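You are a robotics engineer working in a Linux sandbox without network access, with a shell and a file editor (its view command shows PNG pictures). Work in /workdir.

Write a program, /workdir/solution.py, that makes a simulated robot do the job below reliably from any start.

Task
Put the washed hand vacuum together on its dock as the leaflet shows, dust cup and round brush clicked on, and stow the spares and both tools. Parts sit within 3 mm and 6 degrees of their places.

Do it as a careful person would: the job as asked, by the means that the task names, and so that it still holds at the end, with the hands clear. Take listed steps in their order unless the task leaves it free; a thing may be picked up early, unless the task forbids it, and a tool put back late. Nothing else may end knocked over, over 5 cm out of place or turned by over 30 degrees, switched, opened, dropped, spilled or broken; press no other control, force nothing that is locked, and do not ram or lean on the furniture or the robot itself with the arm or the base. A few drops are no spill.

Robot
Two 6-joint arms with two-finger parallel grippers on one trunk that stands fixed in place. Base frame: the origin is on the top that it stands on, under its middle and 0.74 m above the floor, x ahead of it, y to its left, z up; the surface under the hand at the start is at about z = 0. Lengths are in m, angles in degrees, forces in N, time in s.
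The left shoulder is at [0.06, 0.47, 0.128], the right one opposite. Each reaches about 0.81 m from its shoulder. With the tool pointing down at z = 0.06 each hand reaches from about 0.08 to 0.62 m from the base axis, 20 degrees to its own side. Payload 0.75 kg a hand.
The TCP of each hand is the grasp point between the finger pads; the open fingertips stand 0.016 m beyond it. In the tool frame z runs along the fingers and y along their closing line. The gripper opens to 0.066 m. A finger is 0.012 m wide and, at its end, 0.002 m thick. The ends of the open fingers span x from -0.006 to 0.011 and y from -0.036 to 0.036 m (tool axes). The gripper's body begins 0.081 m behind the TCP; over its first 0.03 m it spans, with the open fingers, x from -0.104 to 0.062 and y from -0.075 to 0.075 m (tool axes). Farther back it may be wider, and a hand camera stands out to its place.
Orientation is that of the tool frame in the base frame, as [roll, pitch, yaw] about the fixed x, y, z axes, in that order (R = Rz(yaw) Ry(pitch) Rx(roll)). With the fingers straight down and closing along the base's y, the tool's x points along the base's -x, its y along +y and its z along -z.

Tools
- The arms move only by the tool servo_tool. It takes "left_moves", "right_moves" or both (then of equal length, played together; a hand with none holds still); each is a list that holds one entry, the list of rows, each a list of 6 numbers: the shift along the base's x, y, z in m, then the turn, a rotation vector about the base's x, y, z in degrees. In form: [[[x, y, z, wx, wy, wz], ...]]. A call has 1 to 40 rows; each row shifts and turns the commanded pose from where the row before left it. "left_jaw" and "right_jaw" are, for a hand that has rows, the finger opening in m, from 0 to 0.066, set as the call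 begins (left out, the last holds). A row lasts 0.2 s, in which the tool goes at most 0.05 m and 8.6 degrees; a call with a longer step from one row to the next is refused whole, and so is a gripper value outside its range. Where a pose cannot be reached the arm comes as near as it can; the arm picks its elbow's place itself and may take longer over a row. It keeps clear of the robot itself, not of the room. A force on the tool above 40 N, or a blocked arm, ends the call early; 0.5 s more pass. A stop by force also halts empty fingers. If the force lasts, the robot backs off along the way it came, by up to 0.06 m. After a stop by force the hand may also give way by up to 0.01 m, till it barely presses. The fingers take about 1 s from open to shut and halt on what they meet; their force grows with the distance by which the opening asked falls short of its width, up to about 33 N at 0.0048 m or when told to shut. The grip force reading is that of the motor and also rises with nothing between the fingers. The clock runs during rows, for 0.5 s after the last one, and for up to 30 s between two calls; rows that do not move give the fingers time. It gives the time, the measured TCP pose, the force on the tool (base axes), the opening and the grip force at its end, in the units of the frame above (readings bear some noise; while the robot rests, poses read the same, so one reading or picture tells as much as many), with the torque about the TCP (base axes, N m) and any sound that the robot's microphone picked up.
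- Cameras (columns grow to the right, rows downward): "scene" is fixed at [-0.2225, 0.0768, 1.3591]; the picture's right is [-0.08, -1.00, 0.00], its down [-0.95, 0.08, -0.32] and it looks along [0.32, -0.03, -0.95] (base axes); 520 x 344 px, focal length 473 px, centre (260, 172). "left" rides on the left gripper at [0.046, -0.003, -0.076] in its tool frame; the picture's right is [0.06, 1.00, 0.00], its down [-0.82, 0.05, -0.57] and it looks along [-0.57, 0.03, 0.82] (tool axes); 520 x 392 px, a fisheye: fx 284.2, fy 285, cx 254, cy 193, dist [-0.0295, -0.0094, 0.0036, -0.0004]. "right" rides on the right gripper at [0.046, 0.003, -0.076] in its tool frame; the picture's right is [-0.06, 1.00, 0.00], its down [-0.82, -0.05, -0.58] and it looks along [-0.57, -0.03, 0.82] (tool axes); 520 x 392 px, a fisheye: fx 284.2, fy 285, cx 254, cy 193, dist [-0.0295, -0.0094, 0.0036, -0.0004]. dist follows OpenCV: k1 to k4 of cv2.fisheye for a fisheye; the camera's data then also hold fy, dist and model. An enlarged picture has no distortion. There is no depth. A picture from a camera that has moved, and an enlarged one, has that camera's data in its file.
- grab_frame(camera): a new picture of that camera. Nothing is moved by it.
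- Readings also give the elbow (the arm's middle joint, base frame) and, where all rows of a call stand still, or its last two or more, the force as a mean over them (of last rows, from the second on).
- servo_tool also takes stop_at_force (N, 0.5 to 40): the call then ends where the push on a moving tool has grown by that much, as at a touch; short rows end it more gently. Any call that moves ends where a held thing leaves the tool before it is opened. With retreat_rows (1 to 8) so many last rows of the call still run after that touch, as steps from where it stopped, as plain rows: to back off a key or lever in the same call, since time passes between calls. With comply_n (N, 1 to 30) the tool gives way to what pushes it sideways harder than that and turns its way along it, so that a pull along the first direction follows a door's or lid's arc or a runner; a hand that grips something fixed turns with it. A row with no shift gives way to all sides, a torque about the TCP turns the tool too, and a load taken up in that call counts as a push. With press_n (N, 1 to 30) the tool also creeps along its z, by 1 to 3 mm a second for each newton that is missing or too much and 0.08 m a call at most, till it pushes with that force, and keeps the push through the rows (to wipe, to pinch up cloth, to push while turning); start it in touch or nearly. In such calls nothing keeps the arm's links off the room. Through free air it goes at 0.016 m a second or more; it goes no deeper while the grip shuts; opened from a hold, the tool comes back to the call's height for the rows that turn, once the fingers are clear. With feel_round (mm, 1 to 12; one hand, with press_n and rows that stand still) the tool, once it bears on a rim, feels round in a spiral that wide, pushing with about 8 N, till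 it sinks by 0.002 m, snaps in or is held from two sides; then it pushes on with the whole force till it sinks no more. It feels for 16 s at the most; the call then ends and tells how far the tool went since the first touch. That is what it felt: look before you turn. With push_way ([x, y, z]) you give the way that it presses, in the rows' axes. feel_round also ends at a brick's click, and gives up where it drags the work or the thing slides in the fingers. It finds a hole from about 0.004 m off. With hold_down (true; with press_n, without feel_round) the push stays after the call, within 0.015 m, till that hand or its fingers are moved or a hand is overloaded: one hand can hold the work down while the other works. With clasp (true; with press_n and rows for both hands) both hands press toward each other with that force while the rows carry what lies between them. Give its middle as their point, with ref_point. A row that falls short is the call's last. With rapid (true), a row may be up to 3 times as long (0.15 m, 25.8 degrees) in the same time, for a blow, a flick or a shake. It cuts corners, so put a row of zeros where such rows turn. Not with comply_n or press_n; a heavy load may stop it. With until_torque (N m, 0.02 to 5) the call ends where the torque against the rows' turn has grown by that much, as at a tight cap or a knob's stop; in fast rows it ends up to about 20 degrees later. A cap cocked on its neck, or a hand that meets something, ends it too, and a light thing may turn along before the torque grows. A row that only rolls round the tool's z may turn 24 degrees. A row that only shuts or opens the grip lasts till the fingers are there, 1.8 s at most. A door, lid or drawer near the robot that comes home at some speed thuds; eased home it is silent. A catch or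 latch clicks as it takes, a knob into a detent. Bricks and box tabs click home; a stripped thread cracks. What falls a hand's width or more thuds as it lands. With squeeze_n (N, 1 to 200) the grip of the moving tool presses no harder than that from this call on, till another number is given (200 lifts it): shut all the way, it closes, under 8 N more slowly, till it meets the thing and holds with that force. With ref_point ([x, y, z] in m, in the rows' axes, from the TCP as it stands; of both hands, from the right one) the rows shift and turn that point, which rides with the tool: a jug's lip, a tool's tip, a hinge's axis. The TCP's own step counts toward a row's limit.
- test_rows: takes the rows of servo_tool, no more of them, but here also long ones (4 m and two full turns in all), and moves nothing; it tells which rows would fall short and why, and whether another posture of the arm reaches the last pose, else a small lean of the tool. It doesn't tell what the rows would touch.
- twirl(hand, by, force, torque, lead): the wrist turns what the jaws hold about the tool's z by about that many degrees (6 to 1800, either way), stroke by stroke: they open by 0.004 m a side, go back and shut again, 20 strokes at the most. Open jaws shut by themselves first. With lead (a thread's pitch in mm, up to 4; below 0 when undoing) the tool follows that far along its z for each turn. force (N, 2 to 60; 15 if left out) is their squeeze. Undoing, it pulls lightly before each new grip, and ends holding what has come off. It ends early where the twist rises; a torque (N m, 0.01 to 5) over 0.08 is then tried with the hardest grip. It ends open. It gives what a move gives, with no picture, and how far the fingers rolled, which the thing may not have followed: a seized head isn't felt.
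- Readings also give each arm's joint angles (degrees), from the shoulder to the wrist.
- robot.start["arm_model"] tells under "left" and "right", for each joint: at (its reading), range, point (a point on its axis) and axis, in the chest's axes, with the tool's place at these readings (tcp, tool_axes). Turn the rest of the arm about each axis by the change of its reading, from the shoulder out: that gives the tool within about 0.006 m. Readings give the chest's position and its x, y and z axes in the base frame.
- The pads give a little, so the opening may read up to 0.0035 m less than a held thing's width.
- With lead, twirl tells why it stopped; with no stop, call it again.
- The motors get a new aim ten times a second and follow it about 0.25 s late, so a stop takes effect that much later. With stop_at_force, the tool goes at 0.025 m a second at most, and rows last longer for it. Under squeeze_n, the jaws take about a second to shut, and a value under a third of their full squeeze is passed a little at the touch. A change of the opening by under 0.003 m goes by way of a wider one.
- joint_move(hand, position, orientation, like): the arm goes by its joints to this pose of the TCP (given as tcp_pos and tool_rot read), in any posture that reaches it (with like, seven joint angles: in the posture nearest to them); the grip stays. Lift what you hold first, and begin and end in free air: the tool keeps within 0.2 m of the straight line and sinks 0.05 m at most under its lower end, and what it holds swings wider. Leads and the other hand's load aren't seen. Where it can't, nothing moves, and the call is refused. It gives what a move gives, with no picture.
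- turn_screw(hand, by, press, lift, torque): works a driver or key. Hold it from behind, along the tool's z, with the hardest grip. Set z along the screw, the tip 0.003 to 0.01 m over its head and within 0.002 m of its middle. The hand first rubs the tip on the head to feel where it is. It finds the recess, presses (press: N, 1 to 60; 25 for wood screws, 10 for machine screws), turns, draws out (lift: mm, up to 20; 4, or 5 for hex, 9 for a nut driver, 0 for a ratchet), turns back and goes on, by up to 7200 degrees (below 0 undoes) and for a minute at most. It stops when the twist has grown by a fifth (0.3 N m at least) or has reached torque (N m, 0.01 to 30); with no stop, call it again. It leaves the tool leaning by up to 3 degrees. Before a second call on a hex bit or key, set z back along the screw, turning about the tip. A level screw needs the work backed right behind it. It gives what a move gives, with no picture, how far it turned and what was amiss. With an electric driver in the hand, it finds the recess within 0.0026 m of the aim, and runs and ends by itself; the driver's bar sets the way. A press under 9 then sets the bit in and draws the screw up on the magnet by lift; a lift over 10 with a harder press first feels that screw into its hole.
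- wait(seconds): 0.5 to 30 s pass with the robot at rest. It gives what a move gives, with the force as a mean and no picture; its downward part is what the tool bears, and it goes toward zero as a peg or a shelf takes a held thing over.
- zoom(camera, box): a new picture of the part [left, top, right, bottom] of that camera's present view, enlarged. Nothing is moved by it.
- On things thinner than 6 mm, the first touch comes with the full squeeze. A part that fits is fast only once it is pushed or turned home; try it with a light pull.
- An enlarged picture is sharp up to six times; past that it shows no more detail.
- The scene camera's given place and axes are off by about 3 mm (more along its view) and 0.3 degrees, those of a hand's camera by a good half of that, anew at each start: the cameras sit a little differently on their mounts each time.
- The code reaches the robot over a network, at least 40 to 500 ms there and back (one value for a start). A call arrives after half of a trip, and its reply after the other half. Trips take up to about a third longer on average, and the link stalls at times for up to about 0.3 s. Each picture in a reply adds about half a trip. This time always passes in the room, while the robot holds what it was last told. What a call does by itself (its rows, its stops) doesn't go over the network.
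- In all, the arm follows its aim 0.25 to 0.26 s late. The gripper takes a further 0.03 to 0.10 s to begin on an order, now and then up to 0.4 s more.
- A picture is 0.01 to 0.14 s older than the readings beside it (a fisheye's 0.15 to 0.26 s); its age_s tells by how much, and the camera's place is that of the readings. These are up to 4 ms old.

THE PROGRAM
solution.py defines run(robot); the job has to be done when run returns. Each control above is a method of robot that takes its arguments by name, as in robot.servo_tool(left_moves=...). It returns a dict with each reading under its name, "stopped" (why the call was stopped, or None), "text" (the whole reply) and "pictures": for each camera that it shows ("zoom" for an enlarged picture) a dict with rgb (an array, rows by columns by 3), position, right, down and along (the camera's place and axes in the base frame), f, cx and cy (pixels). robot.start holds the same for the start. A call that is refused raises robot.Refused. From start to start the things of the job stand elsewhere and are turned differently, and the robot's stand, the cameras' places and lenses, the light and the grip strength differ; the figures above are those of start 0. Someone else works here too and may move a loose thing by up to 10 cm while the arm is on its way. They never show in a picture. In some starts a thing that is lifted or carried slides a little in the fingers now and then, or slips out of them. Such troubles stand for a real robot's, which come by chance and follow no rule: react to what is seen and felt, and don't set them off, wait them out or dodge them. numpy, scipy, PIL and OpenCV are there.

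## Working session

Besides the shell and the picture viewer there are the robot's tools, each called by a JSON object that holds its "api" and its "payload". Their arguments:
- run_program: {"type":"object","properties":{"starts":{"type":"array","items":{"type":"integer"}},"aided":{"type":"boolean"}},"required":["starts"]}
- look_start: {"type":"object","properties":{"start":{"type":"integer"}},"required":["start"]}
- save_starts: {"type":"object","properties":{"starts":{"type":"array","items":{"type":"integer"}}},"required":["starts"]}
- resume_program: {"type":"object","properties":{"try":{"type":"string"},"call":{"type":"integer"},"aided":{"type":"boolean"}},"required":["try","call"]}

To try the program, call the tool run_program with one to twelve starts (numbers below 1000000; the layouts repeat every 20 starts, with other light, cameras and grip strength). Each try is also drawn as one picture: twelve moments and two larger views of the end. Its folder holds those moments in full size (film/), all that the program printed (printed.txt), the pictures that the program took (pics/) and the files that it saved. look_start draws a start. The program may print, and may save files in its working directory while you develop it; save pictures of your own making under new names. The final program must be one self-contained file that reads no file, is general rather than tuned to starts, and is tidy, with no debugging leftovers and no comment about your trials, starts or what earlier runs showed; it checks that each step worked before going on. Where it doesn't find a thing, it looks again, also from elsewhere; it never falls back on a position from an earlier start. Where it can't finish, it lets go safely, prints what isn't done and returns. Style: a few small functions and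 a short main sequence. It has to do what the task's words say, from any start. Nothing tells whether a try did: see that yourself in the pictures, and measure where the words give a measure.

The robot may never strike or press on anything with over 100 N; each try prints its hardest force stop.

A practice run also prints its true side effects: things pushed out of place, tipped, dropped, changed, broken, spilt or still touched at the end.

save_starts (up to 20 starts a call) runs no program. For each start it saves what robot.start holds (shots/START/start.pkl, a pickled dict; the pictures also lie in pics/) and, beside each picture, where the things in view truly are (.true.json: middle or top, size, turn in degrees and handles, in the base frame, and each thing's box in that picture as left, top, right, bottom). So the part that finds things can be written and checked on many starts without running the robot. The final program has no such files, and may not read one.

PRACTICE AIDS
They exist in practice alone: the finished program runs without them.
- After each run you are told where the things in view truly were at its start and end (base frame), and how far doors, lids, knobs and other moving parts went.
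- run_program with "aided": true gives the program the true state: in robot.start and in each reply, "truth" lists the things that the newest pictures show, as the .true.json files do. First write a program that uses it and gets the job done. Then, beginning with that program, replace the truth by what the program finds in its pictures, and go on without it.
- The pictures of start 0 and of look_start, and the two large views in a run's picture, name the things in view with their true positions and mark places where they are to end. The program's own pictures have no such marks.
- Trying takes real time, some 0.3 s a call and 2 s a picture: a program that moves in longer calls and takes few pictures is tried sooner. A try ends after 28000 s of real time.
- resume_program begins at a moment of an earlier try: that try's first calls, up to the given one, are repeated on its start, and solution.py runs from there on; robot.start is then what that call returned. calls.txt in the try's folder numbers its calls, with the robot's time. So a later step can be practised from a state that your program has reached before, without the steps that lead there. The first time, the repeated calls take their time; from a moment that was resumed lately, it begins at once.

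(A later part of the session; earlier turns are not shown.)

```bash
cd /workdir/dev; cat src/e_plan.py
```

```text
# ---------------------------------------------------------------- the table and ways across it

MAST = np.array([*[(-0.34 * (z - 90), 0, z, 28) for z in range(110, 530, 20)],
                 *[(-133, 0, z, 62) for z in range(560, 770, 40)]]) * MM
MAST_FOOT = Shape(Solid([(0, 49, 'drab'), (48, 49), (65, 44), (68, 34), (105, 30)], spacing=3))
ARM_FOOT = Shape(Solid([(0, 105, 'drab'), (13, 105)], spacing=5),
                 Solid([(0, 67, 'drab'), (80, 57), (90, 45), (165, 45)], spacing=5),
                 Solid([(0, 70, 47, 15, 'drab'), (55, 70, 47, 15)], spacing=5).at([-132, 0, 0]))
LEAFLET = Shape(Solid([(0, 210, 149, 0.5, 'print'), (1.5, 210, 149, 0.5)], spacing=8).at([0, -25, 132], [62, 0, 0]),
                Solid([(0, 210, 94, 0.5, 'print'), (1.5, 210, 94, 0.5)], spacing=8))
LEAFLET.edges = LEAFLET.solids[0].edges
WALL_BEHIND = 0.11
STOCK = ['dock', 'leaflet', 'motor', 'battery', 'upholstery', 'filter', 'filter', 'disc', 'brush', 'cup',
         'crevice', 'guard']


class Thing:
    """A thing on the table. It is doubtful if it may rest in any way; step is the one that has
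    seated it, merit tells how well the scene camera has shown it, and not_at where it is not."""

    def __init__(self, kind, T=None):
        self.kind, self.T, self.doubtful, self.step, self.merit, self.not_at = kind, T, False, None, 0, []
        self.shape = LEAFLET if kind == 'leaflet' else SHAPES[kind]

    @property
    def middle(self):
        return carry(self.T, self.shape.middle)

    def bounds(self, margin):
        return around(self.T, self.shape.radius + margin, -margin, self.shape.height + margin)


class World:
    """The arms, the things whose places are known, those whose places are not, and the tool poses
    at which the present step has had a setback."""

    def __init__(self, robot):
        self.robot, self.things, self.lost, self.arms = robot, [], [Thing(kind) for kind in STOCK], []
        self.arms += [Arm(robot, name, self.arms) for name in ('left', 'right')]
        self.scene, self.tried = View(robot.start['pictures']['scene']), []

    def look(self, at=None):
        """A picture from the scene camera; if points are given, one that is enlarged to show them."""
        view = snap(self.robot, 'scene', None if at is None else self.scene.box(at))
        view.balls = np.vstack([MAST, *[arm.body() for arm in self.arms]])
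        return view

    def put(self, thing, T):
        thing.T, thing.merit = T, 0
        if thing in self.lost:
            self.lost.remove(thing)
            self.things.append(thing)
        if thing.kind == 'dock':
            for part in self.seated():
                part.T = self.goal(part.step)

    def accept(self, part, step):
        part.step, part.doubtful, self.tried = step, False, []
        self.put(part, self.goal(step))

    def lose(self, thing):
        if thing in self.things:
            self.things.remove(thing)
            self.lost = sorted([*self.lost, thing], key=lambda thing: STOCK.index(thing.kind))
            thing.doubtful, thing.step = thing.kind in GRIPS, None

    def one(self, kind):
        return next((thing for thing in self.things if thing.kind == kind), None)

    def standing(self):
        """The known things that no hand holds."""
        return [thing for thing in self.things if all(thing is not arm.load for arm in self.arms)]

    def seated(self):
        return [thing for step in STEPS for thing in self.things if thing.step is step]

    def open_steps(self):
        return [step for step in STEPS if all(thing.step is not step for thing in self.things)]

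    def next_step(self):
        return next(iter(self.open_steps()), None)

    def goal(self, step):
        return self.one('dock').T @ pose([step.x * MM, 0, step.home * MM])

    def guides(self, step):
        return [self.one(kind) for kind in step.guides]

    def on_dock(self):
        """The dock, and all that sits on it."""
        return [self.one('dock'), *self.seated()]

    def under(self, goal):
        """The seated parts that are in line with a goal, from the bottom up."""
        return [part for part in self.seated() if norm((part.T - goal)[:2, 3]) < 0.02]

    def placed(self, but=()):
        """Shapes and poses of all that stands on the table, the robot's feet included."""
        feet = [(ARM_FOOT, pose(arm.shoulder * [1, 1, 0])) for arm in self.arms]
        return [(thing.shape, thing.T) for thing in self.things if thing not in but] + feet + [(MAST_FOOT, pose())]

    def gaps(self, balls, but=(), more=np.zeros((0, 4))):
        """How far balls stay from the things, the wall, the robot's stand and more balls, up to 0.05 m."""
        flat = balls.reshape(-1, 4)
        centres, gap = flat[:, :3], flat[:, 3] + 0.05
        for shape, T in self.placed(but):
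            near = norm(centres - carry(T, shape.middle)) < shape.reach + gap
            gap[near] = np.minimum(gap[near], shape.gap(carry(inv(T), centres[near])))
        if self.one('leaflet'):
            gap = np.minimum(gap, self.one('leaflet').T[0, 3] + WALL_BEHIND - centres[:, 0])
        others = np.vstack([MAST, more])
        gap = np.minimum(gap, (cdist(centres, others[:, :3]) - others[:, 3]).min(axis=1))
        return (gap - flat[:, 3]).reshape(balls.shape[:-1])

    def room(self, arm, q, hand, but=()):
        """For rows of joint angles, how far each of the arm's balls stays from anything."""
        balls = arm.balls(q, hand)
        keep_out = np.vstack([arm.other.body() + [0, 0, 0, 15 * MM], [*arm.shoulder[:2], 0.04, 0.11]])
        return np.minimum(self.gaps(balls, but, keep_out), balls[..., 2] - balls[..., 3])

    def staleness(self, poses):
        """A cost for tool poses that are like those that have been tried in vain."""
        rows = [(np.reshape(some, (-1, 4, 4)) * [1, 1, 1, 10]).reshape(-1, 16) for some in (poses, self.tried)]
        return 4 * np.exp(-2 * cdist(*rows) ** 2).sum(axis=1)


def part_balls(shape):
    rows = shape.solids[0].rows
    heights = np.linspace(0.1, 0.9, 5) * shape.height
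    reach = np.hypot(*(rows[:, 1:3] - rows[:, 3:]).T) + rows[:, 3]
    return np.c_[np.zeros((5, 2)), heights, np.interp(heights, rows[:, 0], reach) + 2 * MM]


def loaded_hand(arm):
    hand = gripper_balls(arm.opening)
    if arm.load is None:
        return hand
    load = part_balls(arm.load.shape)
    return np.vstack([hand, np.c_[carry(arm.grip, load[:, :3]), load[:, 3]]])


def joint_line(a, b):
    return np.linspace(a, b, int(abs(b - a).max() / (2.5 * DEG)) + 2)[1:]


def ways_out(arm, q):
    """Short joint paths that lead from a posture up and back into freer air."""
    T = arm.posture(q[None])[0][0]
    inward = unit((arm.shoulder - T[:3, 3]) * [1, 1, 0])
    shifts = [UP * 0.04, UP * 0.1, UP * 0.18, UP * 0.26, -0.06 * T[:3, 2], inward * 0.06 + UP * 0.04,
              inward * 0.1 + UP * 0.12, inward * 0.16 + UP * 0.22]
    ways = [np.vstack([q, arm.line(T, moved(T, shift))]) for shift in shifts]
    return [q[None]] + [way for way in ways if arm.leeway(way)[-1] > 0 and abs(np.diff(way, axis=0)).max() < 0.3]


def shortened(path, clear):
    for shares in np.sort(np.random.default_rng(0).random((80, 2))):
        first, last = (shares * len(path)).astype(int)
        piece = joint_line(path[first], path[last])
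        if clear(piece).all():
            path = np.vstack([path[:first + 1], piece, path[last + 1:]])
    return path


def detours(ends, outs, ins, clear):
    """Joint paths that come of growing the ways from both ends toward random postures till they meet."""
    draws = np.random.default_rng(0).uniform([0, -0.4, -0.6, 0.35], [1, 0.4, 0.8, 1.9], (200, 4))
    for share, swing, lift, elbow in draws:
        via = ends[0] + share * (ends[1] - ends[0])
        via[[0, 1, 2, 4]] = via[0] + swing, lift, elbow, np.clip(via[[1, 2, 4]].sum() - lift - elbow, 0.3, 2)
        for ways in (outs, ins):
            way = min(ways, key=lambda way: norm(way[-1] - via))
            piece = joint_line(way[-1], via)
            ways.append(np.vstack([way, piece[np.minimum.accumulate(clear(piece))]]))
        if np.allclose(outs[-1][-1], ins[-1][-1]):
            yield shortened(np.vstack([outs[-1], ins[-1][::-1]]), clear)


def find_way(world, arm, goal):
    """A short joint path to a pose that keeps clear of everything."""
    hand = loaded_hand(arm)
    ends = np.vstack([arm.q, arm.joints_for([goal])])
    at_ends, room_at_ends = arm.balls(ends, hand), world.room(arm, ends, hand, [arm.load])

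    def clear(path):
        away = norm(arm.balls(path, hand) - at_ends[:, None])
        wanted = (room_at_ends[:, None] - 3 * MM + 0.1 * away).min(axis=0).clip(None, 30 * MM)
        return np.all(world.room(arm, path, hand, [arm.load]) >= wanted - less, axis=1)

    def length(path):
        return norm(np.diff(arm.forward(path)[0][:, :3, 3], axis=0)).sum()

    for less in (0, 5 * MM, 15 * MM):
        outs, ins = ([way for way in ways_out(arm, q) if clear(way).all()] for q in ends)
        paths = [np.vstack([a, joint_line(a[-1], b[-1]), b[::-1]]) for a in outs for b in ins]
        for path in chain(sorted(paths, key=length), detours(ends, outs, ins, clear)):
            if clear(path).all():
                log('way', len(outs), len(paths), less / MM, length(path), 'DETOUR' * all(path is not p for p in paths))  #D
                return path
    raise Trouble('there is no clear way')


def travel(world, arm, goal):
    """Go to a pose in free air. Its height is what the arm backs off to if its work there fails."""
    arm.free_height = 0
    arm.follow(find_way(world, arm, goal), 35 * MM)
    arm.free_height = goal[2, 3]


def park(world, arm):
    """Take an arm out to its side, where it hides little of the table."""
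    arm.retreat()
    goal = pose(arm.shoulder * [1, 1, 0]) @ turned(12 * np.sign(arm.shoulder[1])) @ pose([0.38, 0, 0.23], [0, np.pi, 0])
    if norm(step_between(arm.tool, goal)[:3]) > 0.04:
        travel(world, arm, moved(goal, UP * 0.05 * bool(arm.load)))


def park_both(world):
    for arm in sorted(world.arms, key=lambda arm: arm.tool[2, 3] - arm.free_height):
        park(world, arm)


def viewpoint(world, arm, points, but=(), distance=0.2, slope=25, side=0):
    """A tool pose from which the hand's camera has a free view of points."""
    middle = points.mean(axis=0)
    ahead = np.arctan2(*(middle - arm.shoulder)[1::-1]) + side * DEG
    options = list(product(range(-60, 61, 15), (-10, 0, 12, 25), (0, 0.04, 0.09), (-12, 0, 15)))
    poses = []
    for swing, steeper, farther, off in options:
        down = (slope + steeper) * DEG
        turn = pose(middle, UP * (ahead + swing * DEG))
        eye = (distance + farther) * np.array([-np.cos(down), 0, np.sin(down)])
        poses.append(turn @ pose(eye, [0, down + (125 - off) * DEG, 0]) @ pose(-arm.lens.frame[:3, 3]))
    q = arm.joints_for(poses)
    room = world.room(arm, q, gripper_balls(OPEN)).min(axis=1)
    cost = norm(np.array(options) / [50, 20, 0.06, 25]) ** 2 + ((0.04 - room).clip(0) / 0.012) ** 2
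    cost += world.staleness(poses)
    cost[(room < 15 * MM) | (arm.leeway(q) < 10 * DEG)] = np.inf
    best = (np.inf, None)
    for i in np.argsort(cost):
        if cost[i] < best[0]:
            seen = in_sight((poses[i] @ arm.lens.frame)[:3, 3], points, world.placed(but), arm.other.body())
            best = min(best, (cost[i] + 15 * (1 - seen.mean()), i))
    if best[1] is None:
        raise Trouble('there is no place to look from')
    log('viewpoint', options[best[1]], best[0], cost[best[1]])  #D
    return poses[best[1]]


# ---------------------------------------------------------------- grips

# For each part: (width, height of the pads, turn of the closing line or None for any, best tilt).
GRIPS = {
    'motor': [(54, 106, None, 10)],
    'disc': [(25, 15.5, None, 0)],
    'filter': [(30, 45, None, 20)],
    'guard': [(39, 39, None, 20)],
    'cup': [(22, 97, None, 10)],
    'brush': [(43, 45, None, 30)],
    'battery': [(30, 50, 0, 25), (40, 50, 90, 25)],
    'crevice': [(11, 95, 0, 20), (25, 95, 90, 20)],
    'upholstery': [(20, 52, 90, 20), (56, 55, 0, 20)],
}
LYING_GRIPS = {**GRIPS, 'motor': [(45, 58, None, 0)], 'disc': [(25, 12, None, 0)],
               'crevice': [(13, 65, 0, 0), (26, 65, 90, 0), (31, 20, None, 0)]}
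Hold = namedtuple('Hold', 'cost arm width opening pose')


def grip_pose(height, heading, tilt, roll=0):
    """The tool's pose on a part: the pads on its axis, the fingers leaning toward the heading."""
    return (pose(UP * height * MM) @ turned(heading) @ pose(turn=[0, np.pi - tilt * DEG, 0]) @ turned(roll)
            @ pose(-PAD))


def headings(turn):
    return range(0, 360, 15) if turn is None else (turn, turn + 180)


def backed_off(T, by=60 * MM):
    return moved(T, by * unit(UP - T[:3, 2]))


def pose_costs(world, arm, poses, opening, rise, but):
    """How awkward it is to work at each pose, to come down to it by rise and to back off from it."""
    costs = np.full(len(poses), np.inf)
    chosen = np.flatnonzero([T[2, 2] < -0.3 and abs(T[2, 1]) < 0.26 for T in poses])
    if not len(chosen):
        return costs
    q = arm.joints_for([S for T in np.array(poses)[chosen]
                        for S in (T, moved(T, UP * rise / 2), moved(T, UP * rise), backed_off(T))])
    leeway, q = arm.leeway(q).reshape(-1, 4).min(axis=1) / DEG, q.reshape(-1, 4, 6)
    usable = (leeway > 8) & (np.ptp(q, axis=1).max(axis=1) < 1)
    if not usable.any():
        return costs
    chosen, leeway, q = chosen[usable], leeway[usable], q[usable]
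    gaps = world.room(arm, np.vstack(q), gripper_balls(min(opening, OPEN)), but).reshape(len(q), 4, -1).min(axis=1) / MM
    clear = gaps.min(axis=1) > -2
    gaps[:, :24] += np.repeat([20, 18, 15, 11, 7, 3], 4)
    room = gaps.min(axis=1)
    twist = (abs(q[:, 0, 3]) + abs(q[:, 0, 5]) / 2) / DEG
    fold = (q[:, 0, 2] + abs(q[:, 0, 5]) / 8) / DEG
    slant = np.array(poses)[chosen, 2, 1]
    cost = norm(np.c_[(25 - room).clip(0) / 8, (14 - room).clip(0) / 1.4, (35 - leeway).clip(0) / 14,
                      twist / 90, (fold - 142).clip(0) / 3, slant / 0.1]) ** 2
    costs[chosen] = np.where(clear & (room > 4), cost, np.inf)
    return costs + world.staleness(poses)


def holds(world, part, T, rise=40 * MM):
    """For each arm, grip and tilt, the easiest hold on an upright part that has pose T."""
    found = []
    for arm, (width, height, turn, easy), tilt in product(world.arms, GRIPS[part.kind], range(-30, 71, 10)):
        poses = [grip_pose(height, heading, tilt) for heading in headings(turn)]
        cost = pose_costs(world, arm, [T @ G for G in poses], (width + 18) * MM, rise, [part, *world.under(T)])
        found.append(Hold(cost.min() + ((tilt - easy) / 28) ** 2, arm, width * MM, (width + 22) * MM,
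                          poses[cost.argmin()]))
    return found


def best_pair(takes, puts):
    """The cost of the easiest way from one pose of a part to another, and the hold at each."""
    take, put = min(zip(takes, puts), key=lambda pair: pair[0].cost + pair[1].cost)
    return take.cost + put.cost, take, put


def odd_grips(part):
    """Widths and tool poses for a part that rests in any way: near its top, near its foot, end to end."""
    shape, rows = part.shape, part.shape.solids[0].rows / MM
    length, turns = shape.height / MM, [None] if shape.round else [0, 90]
    for (width, height, turn, _), tilt in product(LYING_GRIPS[part.kind], range(0, 131, 10)):
        if tilt > 45 or length - height < 60:
            yield width, [grip_pose(height, heading, tilt) for heading in headings(turn)]
    for turn, tilt in product(turns, range(90, 181, 15)):
        height = min(14, length / 2)
        width = 2 * np.interp(height, rows[:, 0], rows[:, 1 if turn else 2])
        yield width, [grip_pose(height, heading, tilt) for heading in headings(turn)]
    if length < 63:
        yield length, [grip_pose(length / 2, heading, 90, roll) for heading in headings(None) for roll in (90, 270)]


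def odd_holds(world, part):
    """The holds on a part that has fallen or stands awkwardly, with the fingertips kept off the ground."""
    ground, found = carry(part.T, part.shape.edges[:, :3])[:, 2].min(), []
    tips = np.array([[-3, 0, 16], [8, 0, 16]]) * MM
    for arm, (width, grips), margin in product(world.arms, odd_grips(part), (22, 8)):
        poses = [part.T @ G for G in grips]
        poses = [moved(T, UP * max(0, ground + 3 * MM - carry(T, tips)[:, 2].min())) for T in poses]
        opening = min((width + margin) * MM, OPEN)
        cost = pose_costs(world, arm, poses, opening, 40 * MM, [part])
        found.append(Hold(cost.min() + 20 / (opening / MM - width), arm, width * MM, opening,
                          inv(part.T) @ poses[cost.argmin()]))
    return sorted((hold for hold in found if hold.cost < np.inf), key=lambda hold: hold.cost)


def free_spots(world, part, radius):
    """Points of the table with room for a part."""
    spots = np.array([(x, y, 0.03, radius) for x in np.arange(0.14, 0.5, 0.05) for y in np.arange(-0.3, 0.31, 0.06)])
    return spots[world.gaps(spots, [part]) > 35 * MM, :3] * [1, 1, 0]


def righting_costs(world, part, poses):
    """For poses of a lying part, how awkward it is to take it so that it can be stood up."""
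    return np.min([pose_costs(world, arm, np.array(poses) @ grip_pose(height, heading, 60), (width + 22) * MM,
                              40 * MM, [part])
                   for arm in world.arms for width, height, turn, _ in LYING_GRIPS[part.kind]
                   for heading in headings(turn)], axis=0)


def places_aside(world, arm, part, grip, width):
    """Costs and poses of the ways to put down a part that is held so; upright if it can be."""
    shape = part.shape
    for extra, sides in ((0, [(0, 0)]), (30, stable_sides(shape, 90)[1:-1]), (60, [(180, 0)])):
        rests = [rest.T @ turned(spin) for rest in rests_on(shape, sides)[::2]
                 for spin in headings(None if shape.round else 0)]
        rests = [T for T in rests if (T @ inv(grip))[2, 2] < -0.3 and abs((T @ inv(grip))[2, 1]) < 0.26]
        spots = free_spots(world, part, shape.reach if extra else shape.radius)
        poses = np.array([moved(T, spot) for T in rests[::len(rests) // 30 + 1] for spot in spots])
        costs = pose_costs(world, arm, [T @ inv(grip) for T in poses], width + 18 * MM, 35 * MM, [part])
        costs += [extra + norm(T[:2, 3] - [0.25, 0]) / 0.1 for T in poses]
        if np.isfinite(costs).any():
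            best = np.argsort(costs)[:min(300, np.isfinite(costs).sum())]
            return costs[best], poses[best]
    return [np.inf], []
```

```bash
cd /workdir/dev; cat src/f_survey.py
```

```text
# ---------------------------------------------------------------- finding things by their colours

TABLE = np.array(list(product(range(-120, 720, 4), range(-600, 600, 4), [0]))) * MM
TO_TONE = np.array([[1 / 3, 1 / 3, 1 / 3], [1, 0, -1], [-0.5, 1, -0.5]], np.float32).T
WOOD_RGB = np.array([1.25, 0.95, 0.68])
CLEAR, FAIR = 0.72, 0.58
STANDING, LYING, PROPPED = doubt_of(5, 0.1, 0.05, 8), doubt_of(5, 1.5, 2, 8), doubt_of(5, 8, 9, 9)
DRAB, HAZE, SMOKE, WHITE = map(COLOUR_NUMBER.get, ('drab', 'haze', 'smoke', 'white'))


def paint(view, table, things):
    """For each pixel, the colour and the distance of what is known to be there."""
    eye = view.frame[:3, 3]
    spots = [np.c_[view.balls + [0, 0, 0, 5 * MM], np.full(len(view.balls), DRAB)]]
    for shape, T in things + [(shape, view.frame @ place) for shape, place in view.blockers]:
        skin = shape.skin[np.sum(shape.skin[:, 5:] * (carry(inv(T), eye) - shape.skin[:, :3]), axis=1) > 0]
        spots.append(np.c_[carry(T, skin[:, :3]), skin[:, 3:5]])
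    spots = np.vstack(spots)
    away, pixels = norm(spots[:, :3] - eye), view.project(spots[:, :3]).round().astype(int).tolist()
    ahead = (spots[:, :3] - eye) @ view.frame[:3, 2]
    sizes = spots[:, 3] * view.focal[0] / (ahead if view.fisheye is None else away)
    canvas = np.full((*view.free.shape, 2), (DRAB, np.inf), np.float32)
    cv2.fillConvexPoly(canvas, cv2.convexHull(view.project(table).clip(-9999, 9999).astype(np.int32)), (0, np.inf))
    for i in np.argsort(-away):
        if ahead[i] > 0.3 * away[i]:
            cv2.circle(canvas, pixels[i], int(sizes[i] + 0.9), (spots[i, 4], away[i]), -1)
    return canvas[..., 0].astype(int), canvas[..., 1]


class Clues:
    """What a picture shows beyond the known things: for each pixel and colour, odds from -1 to 1.
    Colours are judged against the table's; an enlarged picture takes its exposure from the wide one."""

    def __init__(self, world, view, wide=None, but=()):
        self.view, table = view, wide.table if wide else TABLE
        shown = table[view.free[self.pixels(table)] > 0]
        rgb = view.rgb[self.pixels(shown)] + 1
        if wide:
            self.gain = wide.gain * (wide.view.rgb[wide.pixels(shown)].sum() + 1) / (rgb.sum() + 1)
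        else:
            warmth = rgb[:, 0] - rgb[:, 2]
            self.gain = WOOD_RGB / np.median(rgb[warmth > 0.6 * np.percentile(warmth, 85)], axis=0)
        tone = np.log((view.tone - 25) * self.gain.astype(np.float32) + 0.15) @ TO_TONE
        misfit = np.dstack([np.square(tone - np.float32(mean)) @ np.float32(spread) ** -2
                            for mean, spread in COLOURS.values()])
        if not wide:
            wood = shown[cv2.dilate(misfit[..., 0], np.ones((5, 5)))[self.pixels(shown)] < 5]
            low, high = np.percentile(wood, [0.2, 99.8], axis=0)
            table = table[np.all((low <= table) & (table <= high), axis=1)]
        self.table = table
        expected, self.depth = paint(view, table, world.placed(but))
        known = np.minimum(np.take_along_axis(misfit, expected[..., None], 2), misfit[..., :1]).clip(None, 12)
        self.odds = ((known - misfit) / 5).clip(-1, 1)
        hazy = (expected == WHITE) * ((4 - misfit[..., HAZE]) / 3).clip(-1, 1)
        self.odds[..., SMOKE] = np.where(np.isinf(self.depth), self.odds[..., SMOKE], hazy)

    def pixels(self, points):
        columns, rows = np.moveaxis(self.view.project(points).round().astype(int), -1, 0)
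        return rows.clip(0, len(self.view.free) - 1), columns.clip(0, len(self.view.free.T) - 1)

    def tally(self, shape, T, shifts=np.zeros((1, 3)), count=1000, size=1):
        """For a pose and shifts of it, these areas of a shape: what speaks for it less what speaks
        against it, what speaks at all, what is in sight, and all."""
        skin = shape.skin[:count]
        points = carry(T, shape.middle + size * (skin[:, :3] - shape.middle)) + shifts[:, None]
        rays, at = self.view.frame[:3, 3] - points, self.pixels(points)
        away = norm(rays)
        area = np.einsum('...i,...i', rays, skin[:, 5:] @ T[:3, :3].T).clip(0) / away
        seen = area * self.view.free[at] * (away < self.depth[at] + 8 * MM)
        odds = self.odds[(*at, skin[:, 4].astype(int))]
        return np.sum([seen * odds, seen * abs(odds), seen, area], axis=-1)

    def share_in_sight(self, shape, T):
        return np.divide(*self.tally(shape, T)[2:, 0])

    def match(self, shape, T, shifts=np.zeros((1, 3)), count=1000):
        """How far the picture has a shape's colours within its outline and not beyond (1 at best)."""
        good, telling, _, whole = self.tally(shape, T, shifts, count)
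        beyond = self.tally(shape, T, shifts, count, 1.5)[0].clip(0)
        return (good - beyond) / (0.8 * telling + 0.2 * whole), telling

    def rank(self, shape, rests, spots):
        """The numbers of rests, and the spots for them, that the colours speak for; the best first."""
        promise = cv2.dilate(self.odds[..., np.unique(shape.skin[:, 4]).astype(int)].max(axis=-1), np.ones((5, 5)))
        found = []
        for number, rest in enumerate(rests):
            core = carry(rest.T, shape.skin[:60, :3])
            core = core.mean(axis=0), core[np.argsort(core[:, 2])[:20]].mean(axis=0)
            near = spots[promise[self.pixels(spots[:, None] + core)].max(axis=1) > 0.7]
            for count, kept in ((16, 800 + 1200 // len(rests)), (70, 60 + 500 // len(rests))):
                near = near[np.argsort(-self.tally(shape, rest.T, near, count)[0])[:kept]]
            match, area = self.match(shape, rest.T, near, 250)
            found.append(np.c_[match * area ** 0.3, np.full(len(near), number), near][match > 0.15])
        found = np.vstack(found)
        found = found[np.argsort(-found[:, 0])]
        return found[:, 1].astype(int), found[:, 2:]


Rest = namedtuple('Rest', 'side T doubt')
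Found = namedtuple('Found', 'merit T')


def best_of(found):
    return max(found, key=lambda one: one.merit, default=Found(0, None))


def resting(shape, lean, spin, yaw=0):
    """A shape that is turned so and touches the plane z = 0, its middle over the origin."""
    T = np.eye(4)
    T[:3, :3] = about('ZYZ', np.array([yaw, lean, spin]) * DEG)
    T[:3, 3] = -np.r_[carry(T, shape.middle)[:2], carry(T, shape.edges[:, :3])[:, 2].min()]
    return T


def spins(shape, step):
    return [0] if shape.round else range(0, 180, step)


def stable_sides(shape, step):
    """(lean, spin) of a part that stands, lies on one of its sides, or stands on its head."""
    def height(side):
        return carry(resting(shape, *side), shape.middle)[2]

    lying = [min(product(range(78, 103), [spin]), key=height) for spin in spins(shape, step)]
    return [(0, 0), *lying, (180, 0)]


def rests_on(shape, sides, doubt=LYING):
    """The poses of a part on each of some sides, all round."""
    rests = []
    for lean, spin in sides:
        for yaw in range(0, 360 if lean % 180 else 1 if shape.round else 180, 15):
            T = resting(shape, lean, spin, yaw)
            roll = np.r_[0, 0, 0, T[:3, 2] * 8 * DEG * (not shape.round)]
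            tipped = doubt_moved(doubt, -T[:3, :3] @ shape.middle) + np.outer(roll, roll)
            rests.append(Rest((lean, spin), T, tipped if lean else STANDING))
    return rests


def whereabouts(world, thing, table, found_well):
    """Where a thing may be, as pairs of rests and of spots for them; the likelier ones first."""
    shape, dock, step = thing.shape, world.one('dock'), world.next_step()
    if thing.kind == 'leaflet':
        yield [Rest(0, turned(yaw), doubt_of(10, 4, 0.5, 16)) for yaw in range(-125, -54, 5)], table[::11]
    elif thing.kind == 'dock':
        yield [Rest(yaw // 90, turned(yaw), STANDING) for yaw in range(0, 360, 6)], table[::3]
    elif not thing.doubtful:
        yield rests_on(shape, [(0, 0)]), table
    elif dock:
        top, *plate = dock.shape.solids[0].rows[-1]
        ground = table + np.outer(side_gap(*carry(inv(dock.T), table).T[:2], *plate) < 0, UP * top)
        if step and step.kind == thing.kind:
            goal = world.goal(step)
            leans = [(lean, turned(yaw) @ pose(turn=[0, lean * DEG, 0]) @ turned(yaw_of(goal) / DEG - yaw))
                     for lean, yaw in [(0, 0), *product((10, 20, 30), range(0, 360, 30))]]
            spots = product(range(-9, 10, 3), range(-9, 10, 3), range(0, step.rims[0] - step.home + 1, 3))
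            yield [Rest(0, leans[0][1], doubt_of(1, 5, 2, 3))], goal[:3, 3] + np.outer(range(0, 6, 2), UP * MM)
            if step.drop:
                yield rests_on(shape, product(range(30, 91, 15), [0]), doubt_of(1, 1, 9, 9)), goal[None, :3, 3]
            yield [Rest(lean, T, PROPPED) for lean, T in leans], goal[:3, 3] + np.array(list(spots)) * MM
        yield rests_on(shape, stable_sides(shape, 30)), ground
        if not found_well():
            by_something = world.gaps(np.c_[table + 0.02 * UP, np.full(len(table), shape.reach)], [thing]) < 5 * MM
            yield rests_on(shape, product(range(15, 180, 15), spins(shape, 45)), PROPPED), ground[by_something]


def appraise(world, pictures, thing, T, doubt):
    """Fit a thing near pose T, in one picture after another. The merit tells how well edges and
    colours agree with it; it is less where little of it is in sight or it would run into something."""
    shape, merits, counts, shown = thing.shape, [], [], 0
    for clues in pictures:
        fit = locate(clues.view, [(shape, np.eye(4))], T, doubt, world.placed([thing]), [2], (7, 4, 2, 1.2, 0.8))
        T, doubt = fit.T, fit.spread + doubt_of(3, 1.5, 0.7, 1)
        match = clues.match(shape, T)[0][0]
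        # The guard's open end also has all the lines of its shut end, so it needs a head start.
        open_end = (thing.kind == 'guard') * max(0, unit((T - clues.view.frame)[:3, 3]) @ T[:3, 2])
        merits.append(fit.score + 0.4 * (max(match, 0) if thing.step else match) + 0.17 * open_end)
        counts.append(fit.count + 1)
        shown = max(shown, clues.share_in_sight(shape, T))
    log('  appraise', thing.kind, np.array(merits), counts, match, shown, carry(T, shape.middle) / MM, lean_of(T) / DEG, np.arctan2(T[1, 2], T[0, 2]) / DEG)  #D
    if any(norm(carry(T, shape.middle) - place) < 0.025 for place in thing.not_at):
        return Found(0, T)
    sunk = -world.gaps(np.c_[carry(T, shape.skin[:150, :3]), np.zeros(150)], [thing]).min() * (lean_of(T) > 45 * DEG)
    return Found(np.average(merits, weights=counts) - 15 * max(0, sunk - 6 * MM) - 2 * max(0, 0.3 - shown), T)


def identify(world, pictures, thing, rests, spots):
    """The best of the poses that the first of some enlarged pictures suggests for a thing."""
    numbers, spots = pictures[0].rank(thing.shape, rests, spots)
    found, sides = [], []
    while len(numbers) and len(found) < 32:
        rest = rests[numbers[0]]
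        tries_a_side = 2 if len(found) > 20 else 4 if best_of(found).merit > 1 or len(rests) == 1 else 12
        if sides.count(rest.side) < tries_a_side:
            sides.append(rest.side)
            found.append(appraise(world, pictures, thing, moved(rest.T, spots[0]), rest.doubt))
        other = (numbers != numbers[0]) | (norm(spots - spots[0]) > 0.02 + 0.1 * thing.shape.reach)
        numbers, spots = numbers[other], spots[other]
    return best_of(found)


def search(world, look, wide, thing, rests, spots, earlier):
    """Enlarge the places where a wide picture suggests a thing, and give the best find."""
    shape, found = thing.shape, []
    numbers, places = wide.rank(shape, rests, spots)
    while len(places) and len(found) < 4 and best_of(found).merit < CLEAR + 0.1:
        middle = places[0] + carry(rests[numbers[0]].T, shape.middle)
        radius = min(0.6 * shape.reach, 0.06) + 0.015
        view = look(around(pose(middle), shape.reach + radius, -shape.reach, shape.reach))
        found.append(identify(world, [Clues(world, view, wide, [thing]), *earlier], thing, rests,
                              spots[norm(spots - places[0]) < radius + 0.015]))
        log(' place', thing.kind, len(rests), places[0] / MM, found[-1].merit)  #D
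        elsewhere = norm(places - places[0]) > radius
        numbers, places = numbers[elsewhere], places[elsewhere]
    return best_of(found)


def find(world, look, view, thing, enough, earlier=()):
    """Look for a thing in a view, and note its place if it shows well enough. Tells whether it did.
    With earlier pictures of it, only its surroundings are searched."""
    wide, found = Clues(world, view, but=[thing]), []
    table = wide.table[norm((wide.table - thing.middle)[:, :2]) < 0.08] if earlier else wide.table
    for rests, spots in whereabouts(world, thing, table, lambda: best_of(found).merit > CLEAR + 0.15 * len(earlier)):
        found.append(search(world, look, wide, thing, rests, spots, earlier))
    merit, T = best_of(found)
    log('FIND', thing.kind, view.tag, [round(float(f.merit), 2) for f in found], *([carry(T, thing.shape.middle) / MM, lean_of(T) / DEG, yaw_of(T) / DEG] if merit else []), tru(thing.kind))  #D
    if merit > enough:
        world.put(thing, T)
    return merit > enough


def check_place(world, wide, thing):
    """See whether a thing is still where it was. One that is out of sight is taken to be."""
    clues = Clues(world, world.look(thing.bounds(0.02)), wide, [thing])
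    merit, T = appraise(world, [clues], thing, thing.T, doubt_of(3, 0.1, 0.05, 2))
    log('check', thing.kind, thing.step is not None, merit, thing.merit, clues.share_in_sight(thing.shape, thing.T), dd(thing.T, T), tru(thing.kind))  #D
    if merit < (0.27 if thing.step else max(0.5, 0.7 * thing.merit)):
        if clues.share_in_sight(thing.shape, thing.T) > 0.6:
            world.lose(thing)
    elif merit > CLEAR and not thing.step:
        world.put(thing, T)
        thing.merit = merit


def take_bearings(world, arm, view):
    """Set an arm's error right by all the things that stand in known places."""
    marks = [thing for thing in world.standing() if not thing.doubtful and thing.kind != 'leaflet']
    if marks:
        sight(world, arm, view, marks, FIRST_SLACK)


def look_closer(world, points, distance, side=0):
    """Bring the nearer free hand's camera over some points. Gives that arm and its view."""
    arm = min(world.arms, key=lambda arm: (arm.load is not None, norm(points[0] - arm.shoulder)))
    park(world, arm.other)
    arm.set_jaw(OPEN)
    unsure = [thing for thing in world.things if thing.doubtful]
    travel(world, arm, viewpoint(world, arm, points, unsure, distance, 55, side))
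    view = arm.look()
    take_bearings(world, arm, view)
    return arm, view


def outlooks(world):
    """Cameras, their views and the merit that counts there: the scene, the next seat, the table from the hands."""
    yield world.look, world.look(), CLEAR
    step = world.next_step()
    aims = [(np.array([[x, y, 0.03]]), 0.34, CLEAR)
            for x, y in ((0.12, 0.1), (0.3, 0.05), (0.42, 0.25), (0.42, -0.25), (0.3, -0.05), (0.12, -0.1))]
    if step and world.one('dock') and any(thing.doubtful and thing.kind == step.kind for thing in world.lost):
        aims.insert(0, (around(world.goal(step), 5 * MM, 12 * MM, 30 * MM), 0.2, FAIR))
    for points, distance, enough in aims:
        with suppress(Trouble):
            arm, view = look_closer(world, points, distance)
            if enough == CLEAR:
                yield world.look, world.look(), CLEAR
            yield arm.look, view, enough
    park_both(world)
    yield world.look, world.look(), FAIR


def find_lost(world):
    """Search for all that is lost. The leaflet is only an obstacle, and worth one full search."""
    for look, view, enough in outlooks(world):
        for thing in list(world.lost):
            find(world, look, view, thing, enough)
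        if all(thing.kind == 'leaflet' and thing.doubtful for thing in world.lost):
            return
    for thing in world.lost:
        thing.doubtful, thing.not_at = thing.kind != 'dock', []


def survey(world):
    """Bring the places of all things up to date."""
    park_both(world)
    wide = Clues(world, world.look())
    for thing in world.standing():
        if not (thing.step or thing.doubtful or thing.kind == 'leaflet'):
            check_place(world, wide, thing)
    if world.lost:
        find_lost(world)
    for part in world.seated():
        if world.one('dock') and world.under(part.T)[-1] is part:
            check_place(world, wide, part)


def inspect(world, part):
    """See from close by, and from two sides, just how a part rests."""
    earlier = []
    for side in (40, -40, 0):
        arm, view = look_closer(world, part.bounds(-5 * MM), 0.2, side)
        if earlier and find(world, arm.look, view, part, FAIR, earlier):
            part.not_at = []
            return
        earlier = [Clues(world, arm.look(part.bounds(0.03)), Clues(world, view, but=[part]), [part])]
    part.not_at.append(part.middle)
    raise Trouble(f'the {part.kind} is not where it seemed to be', part)
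```

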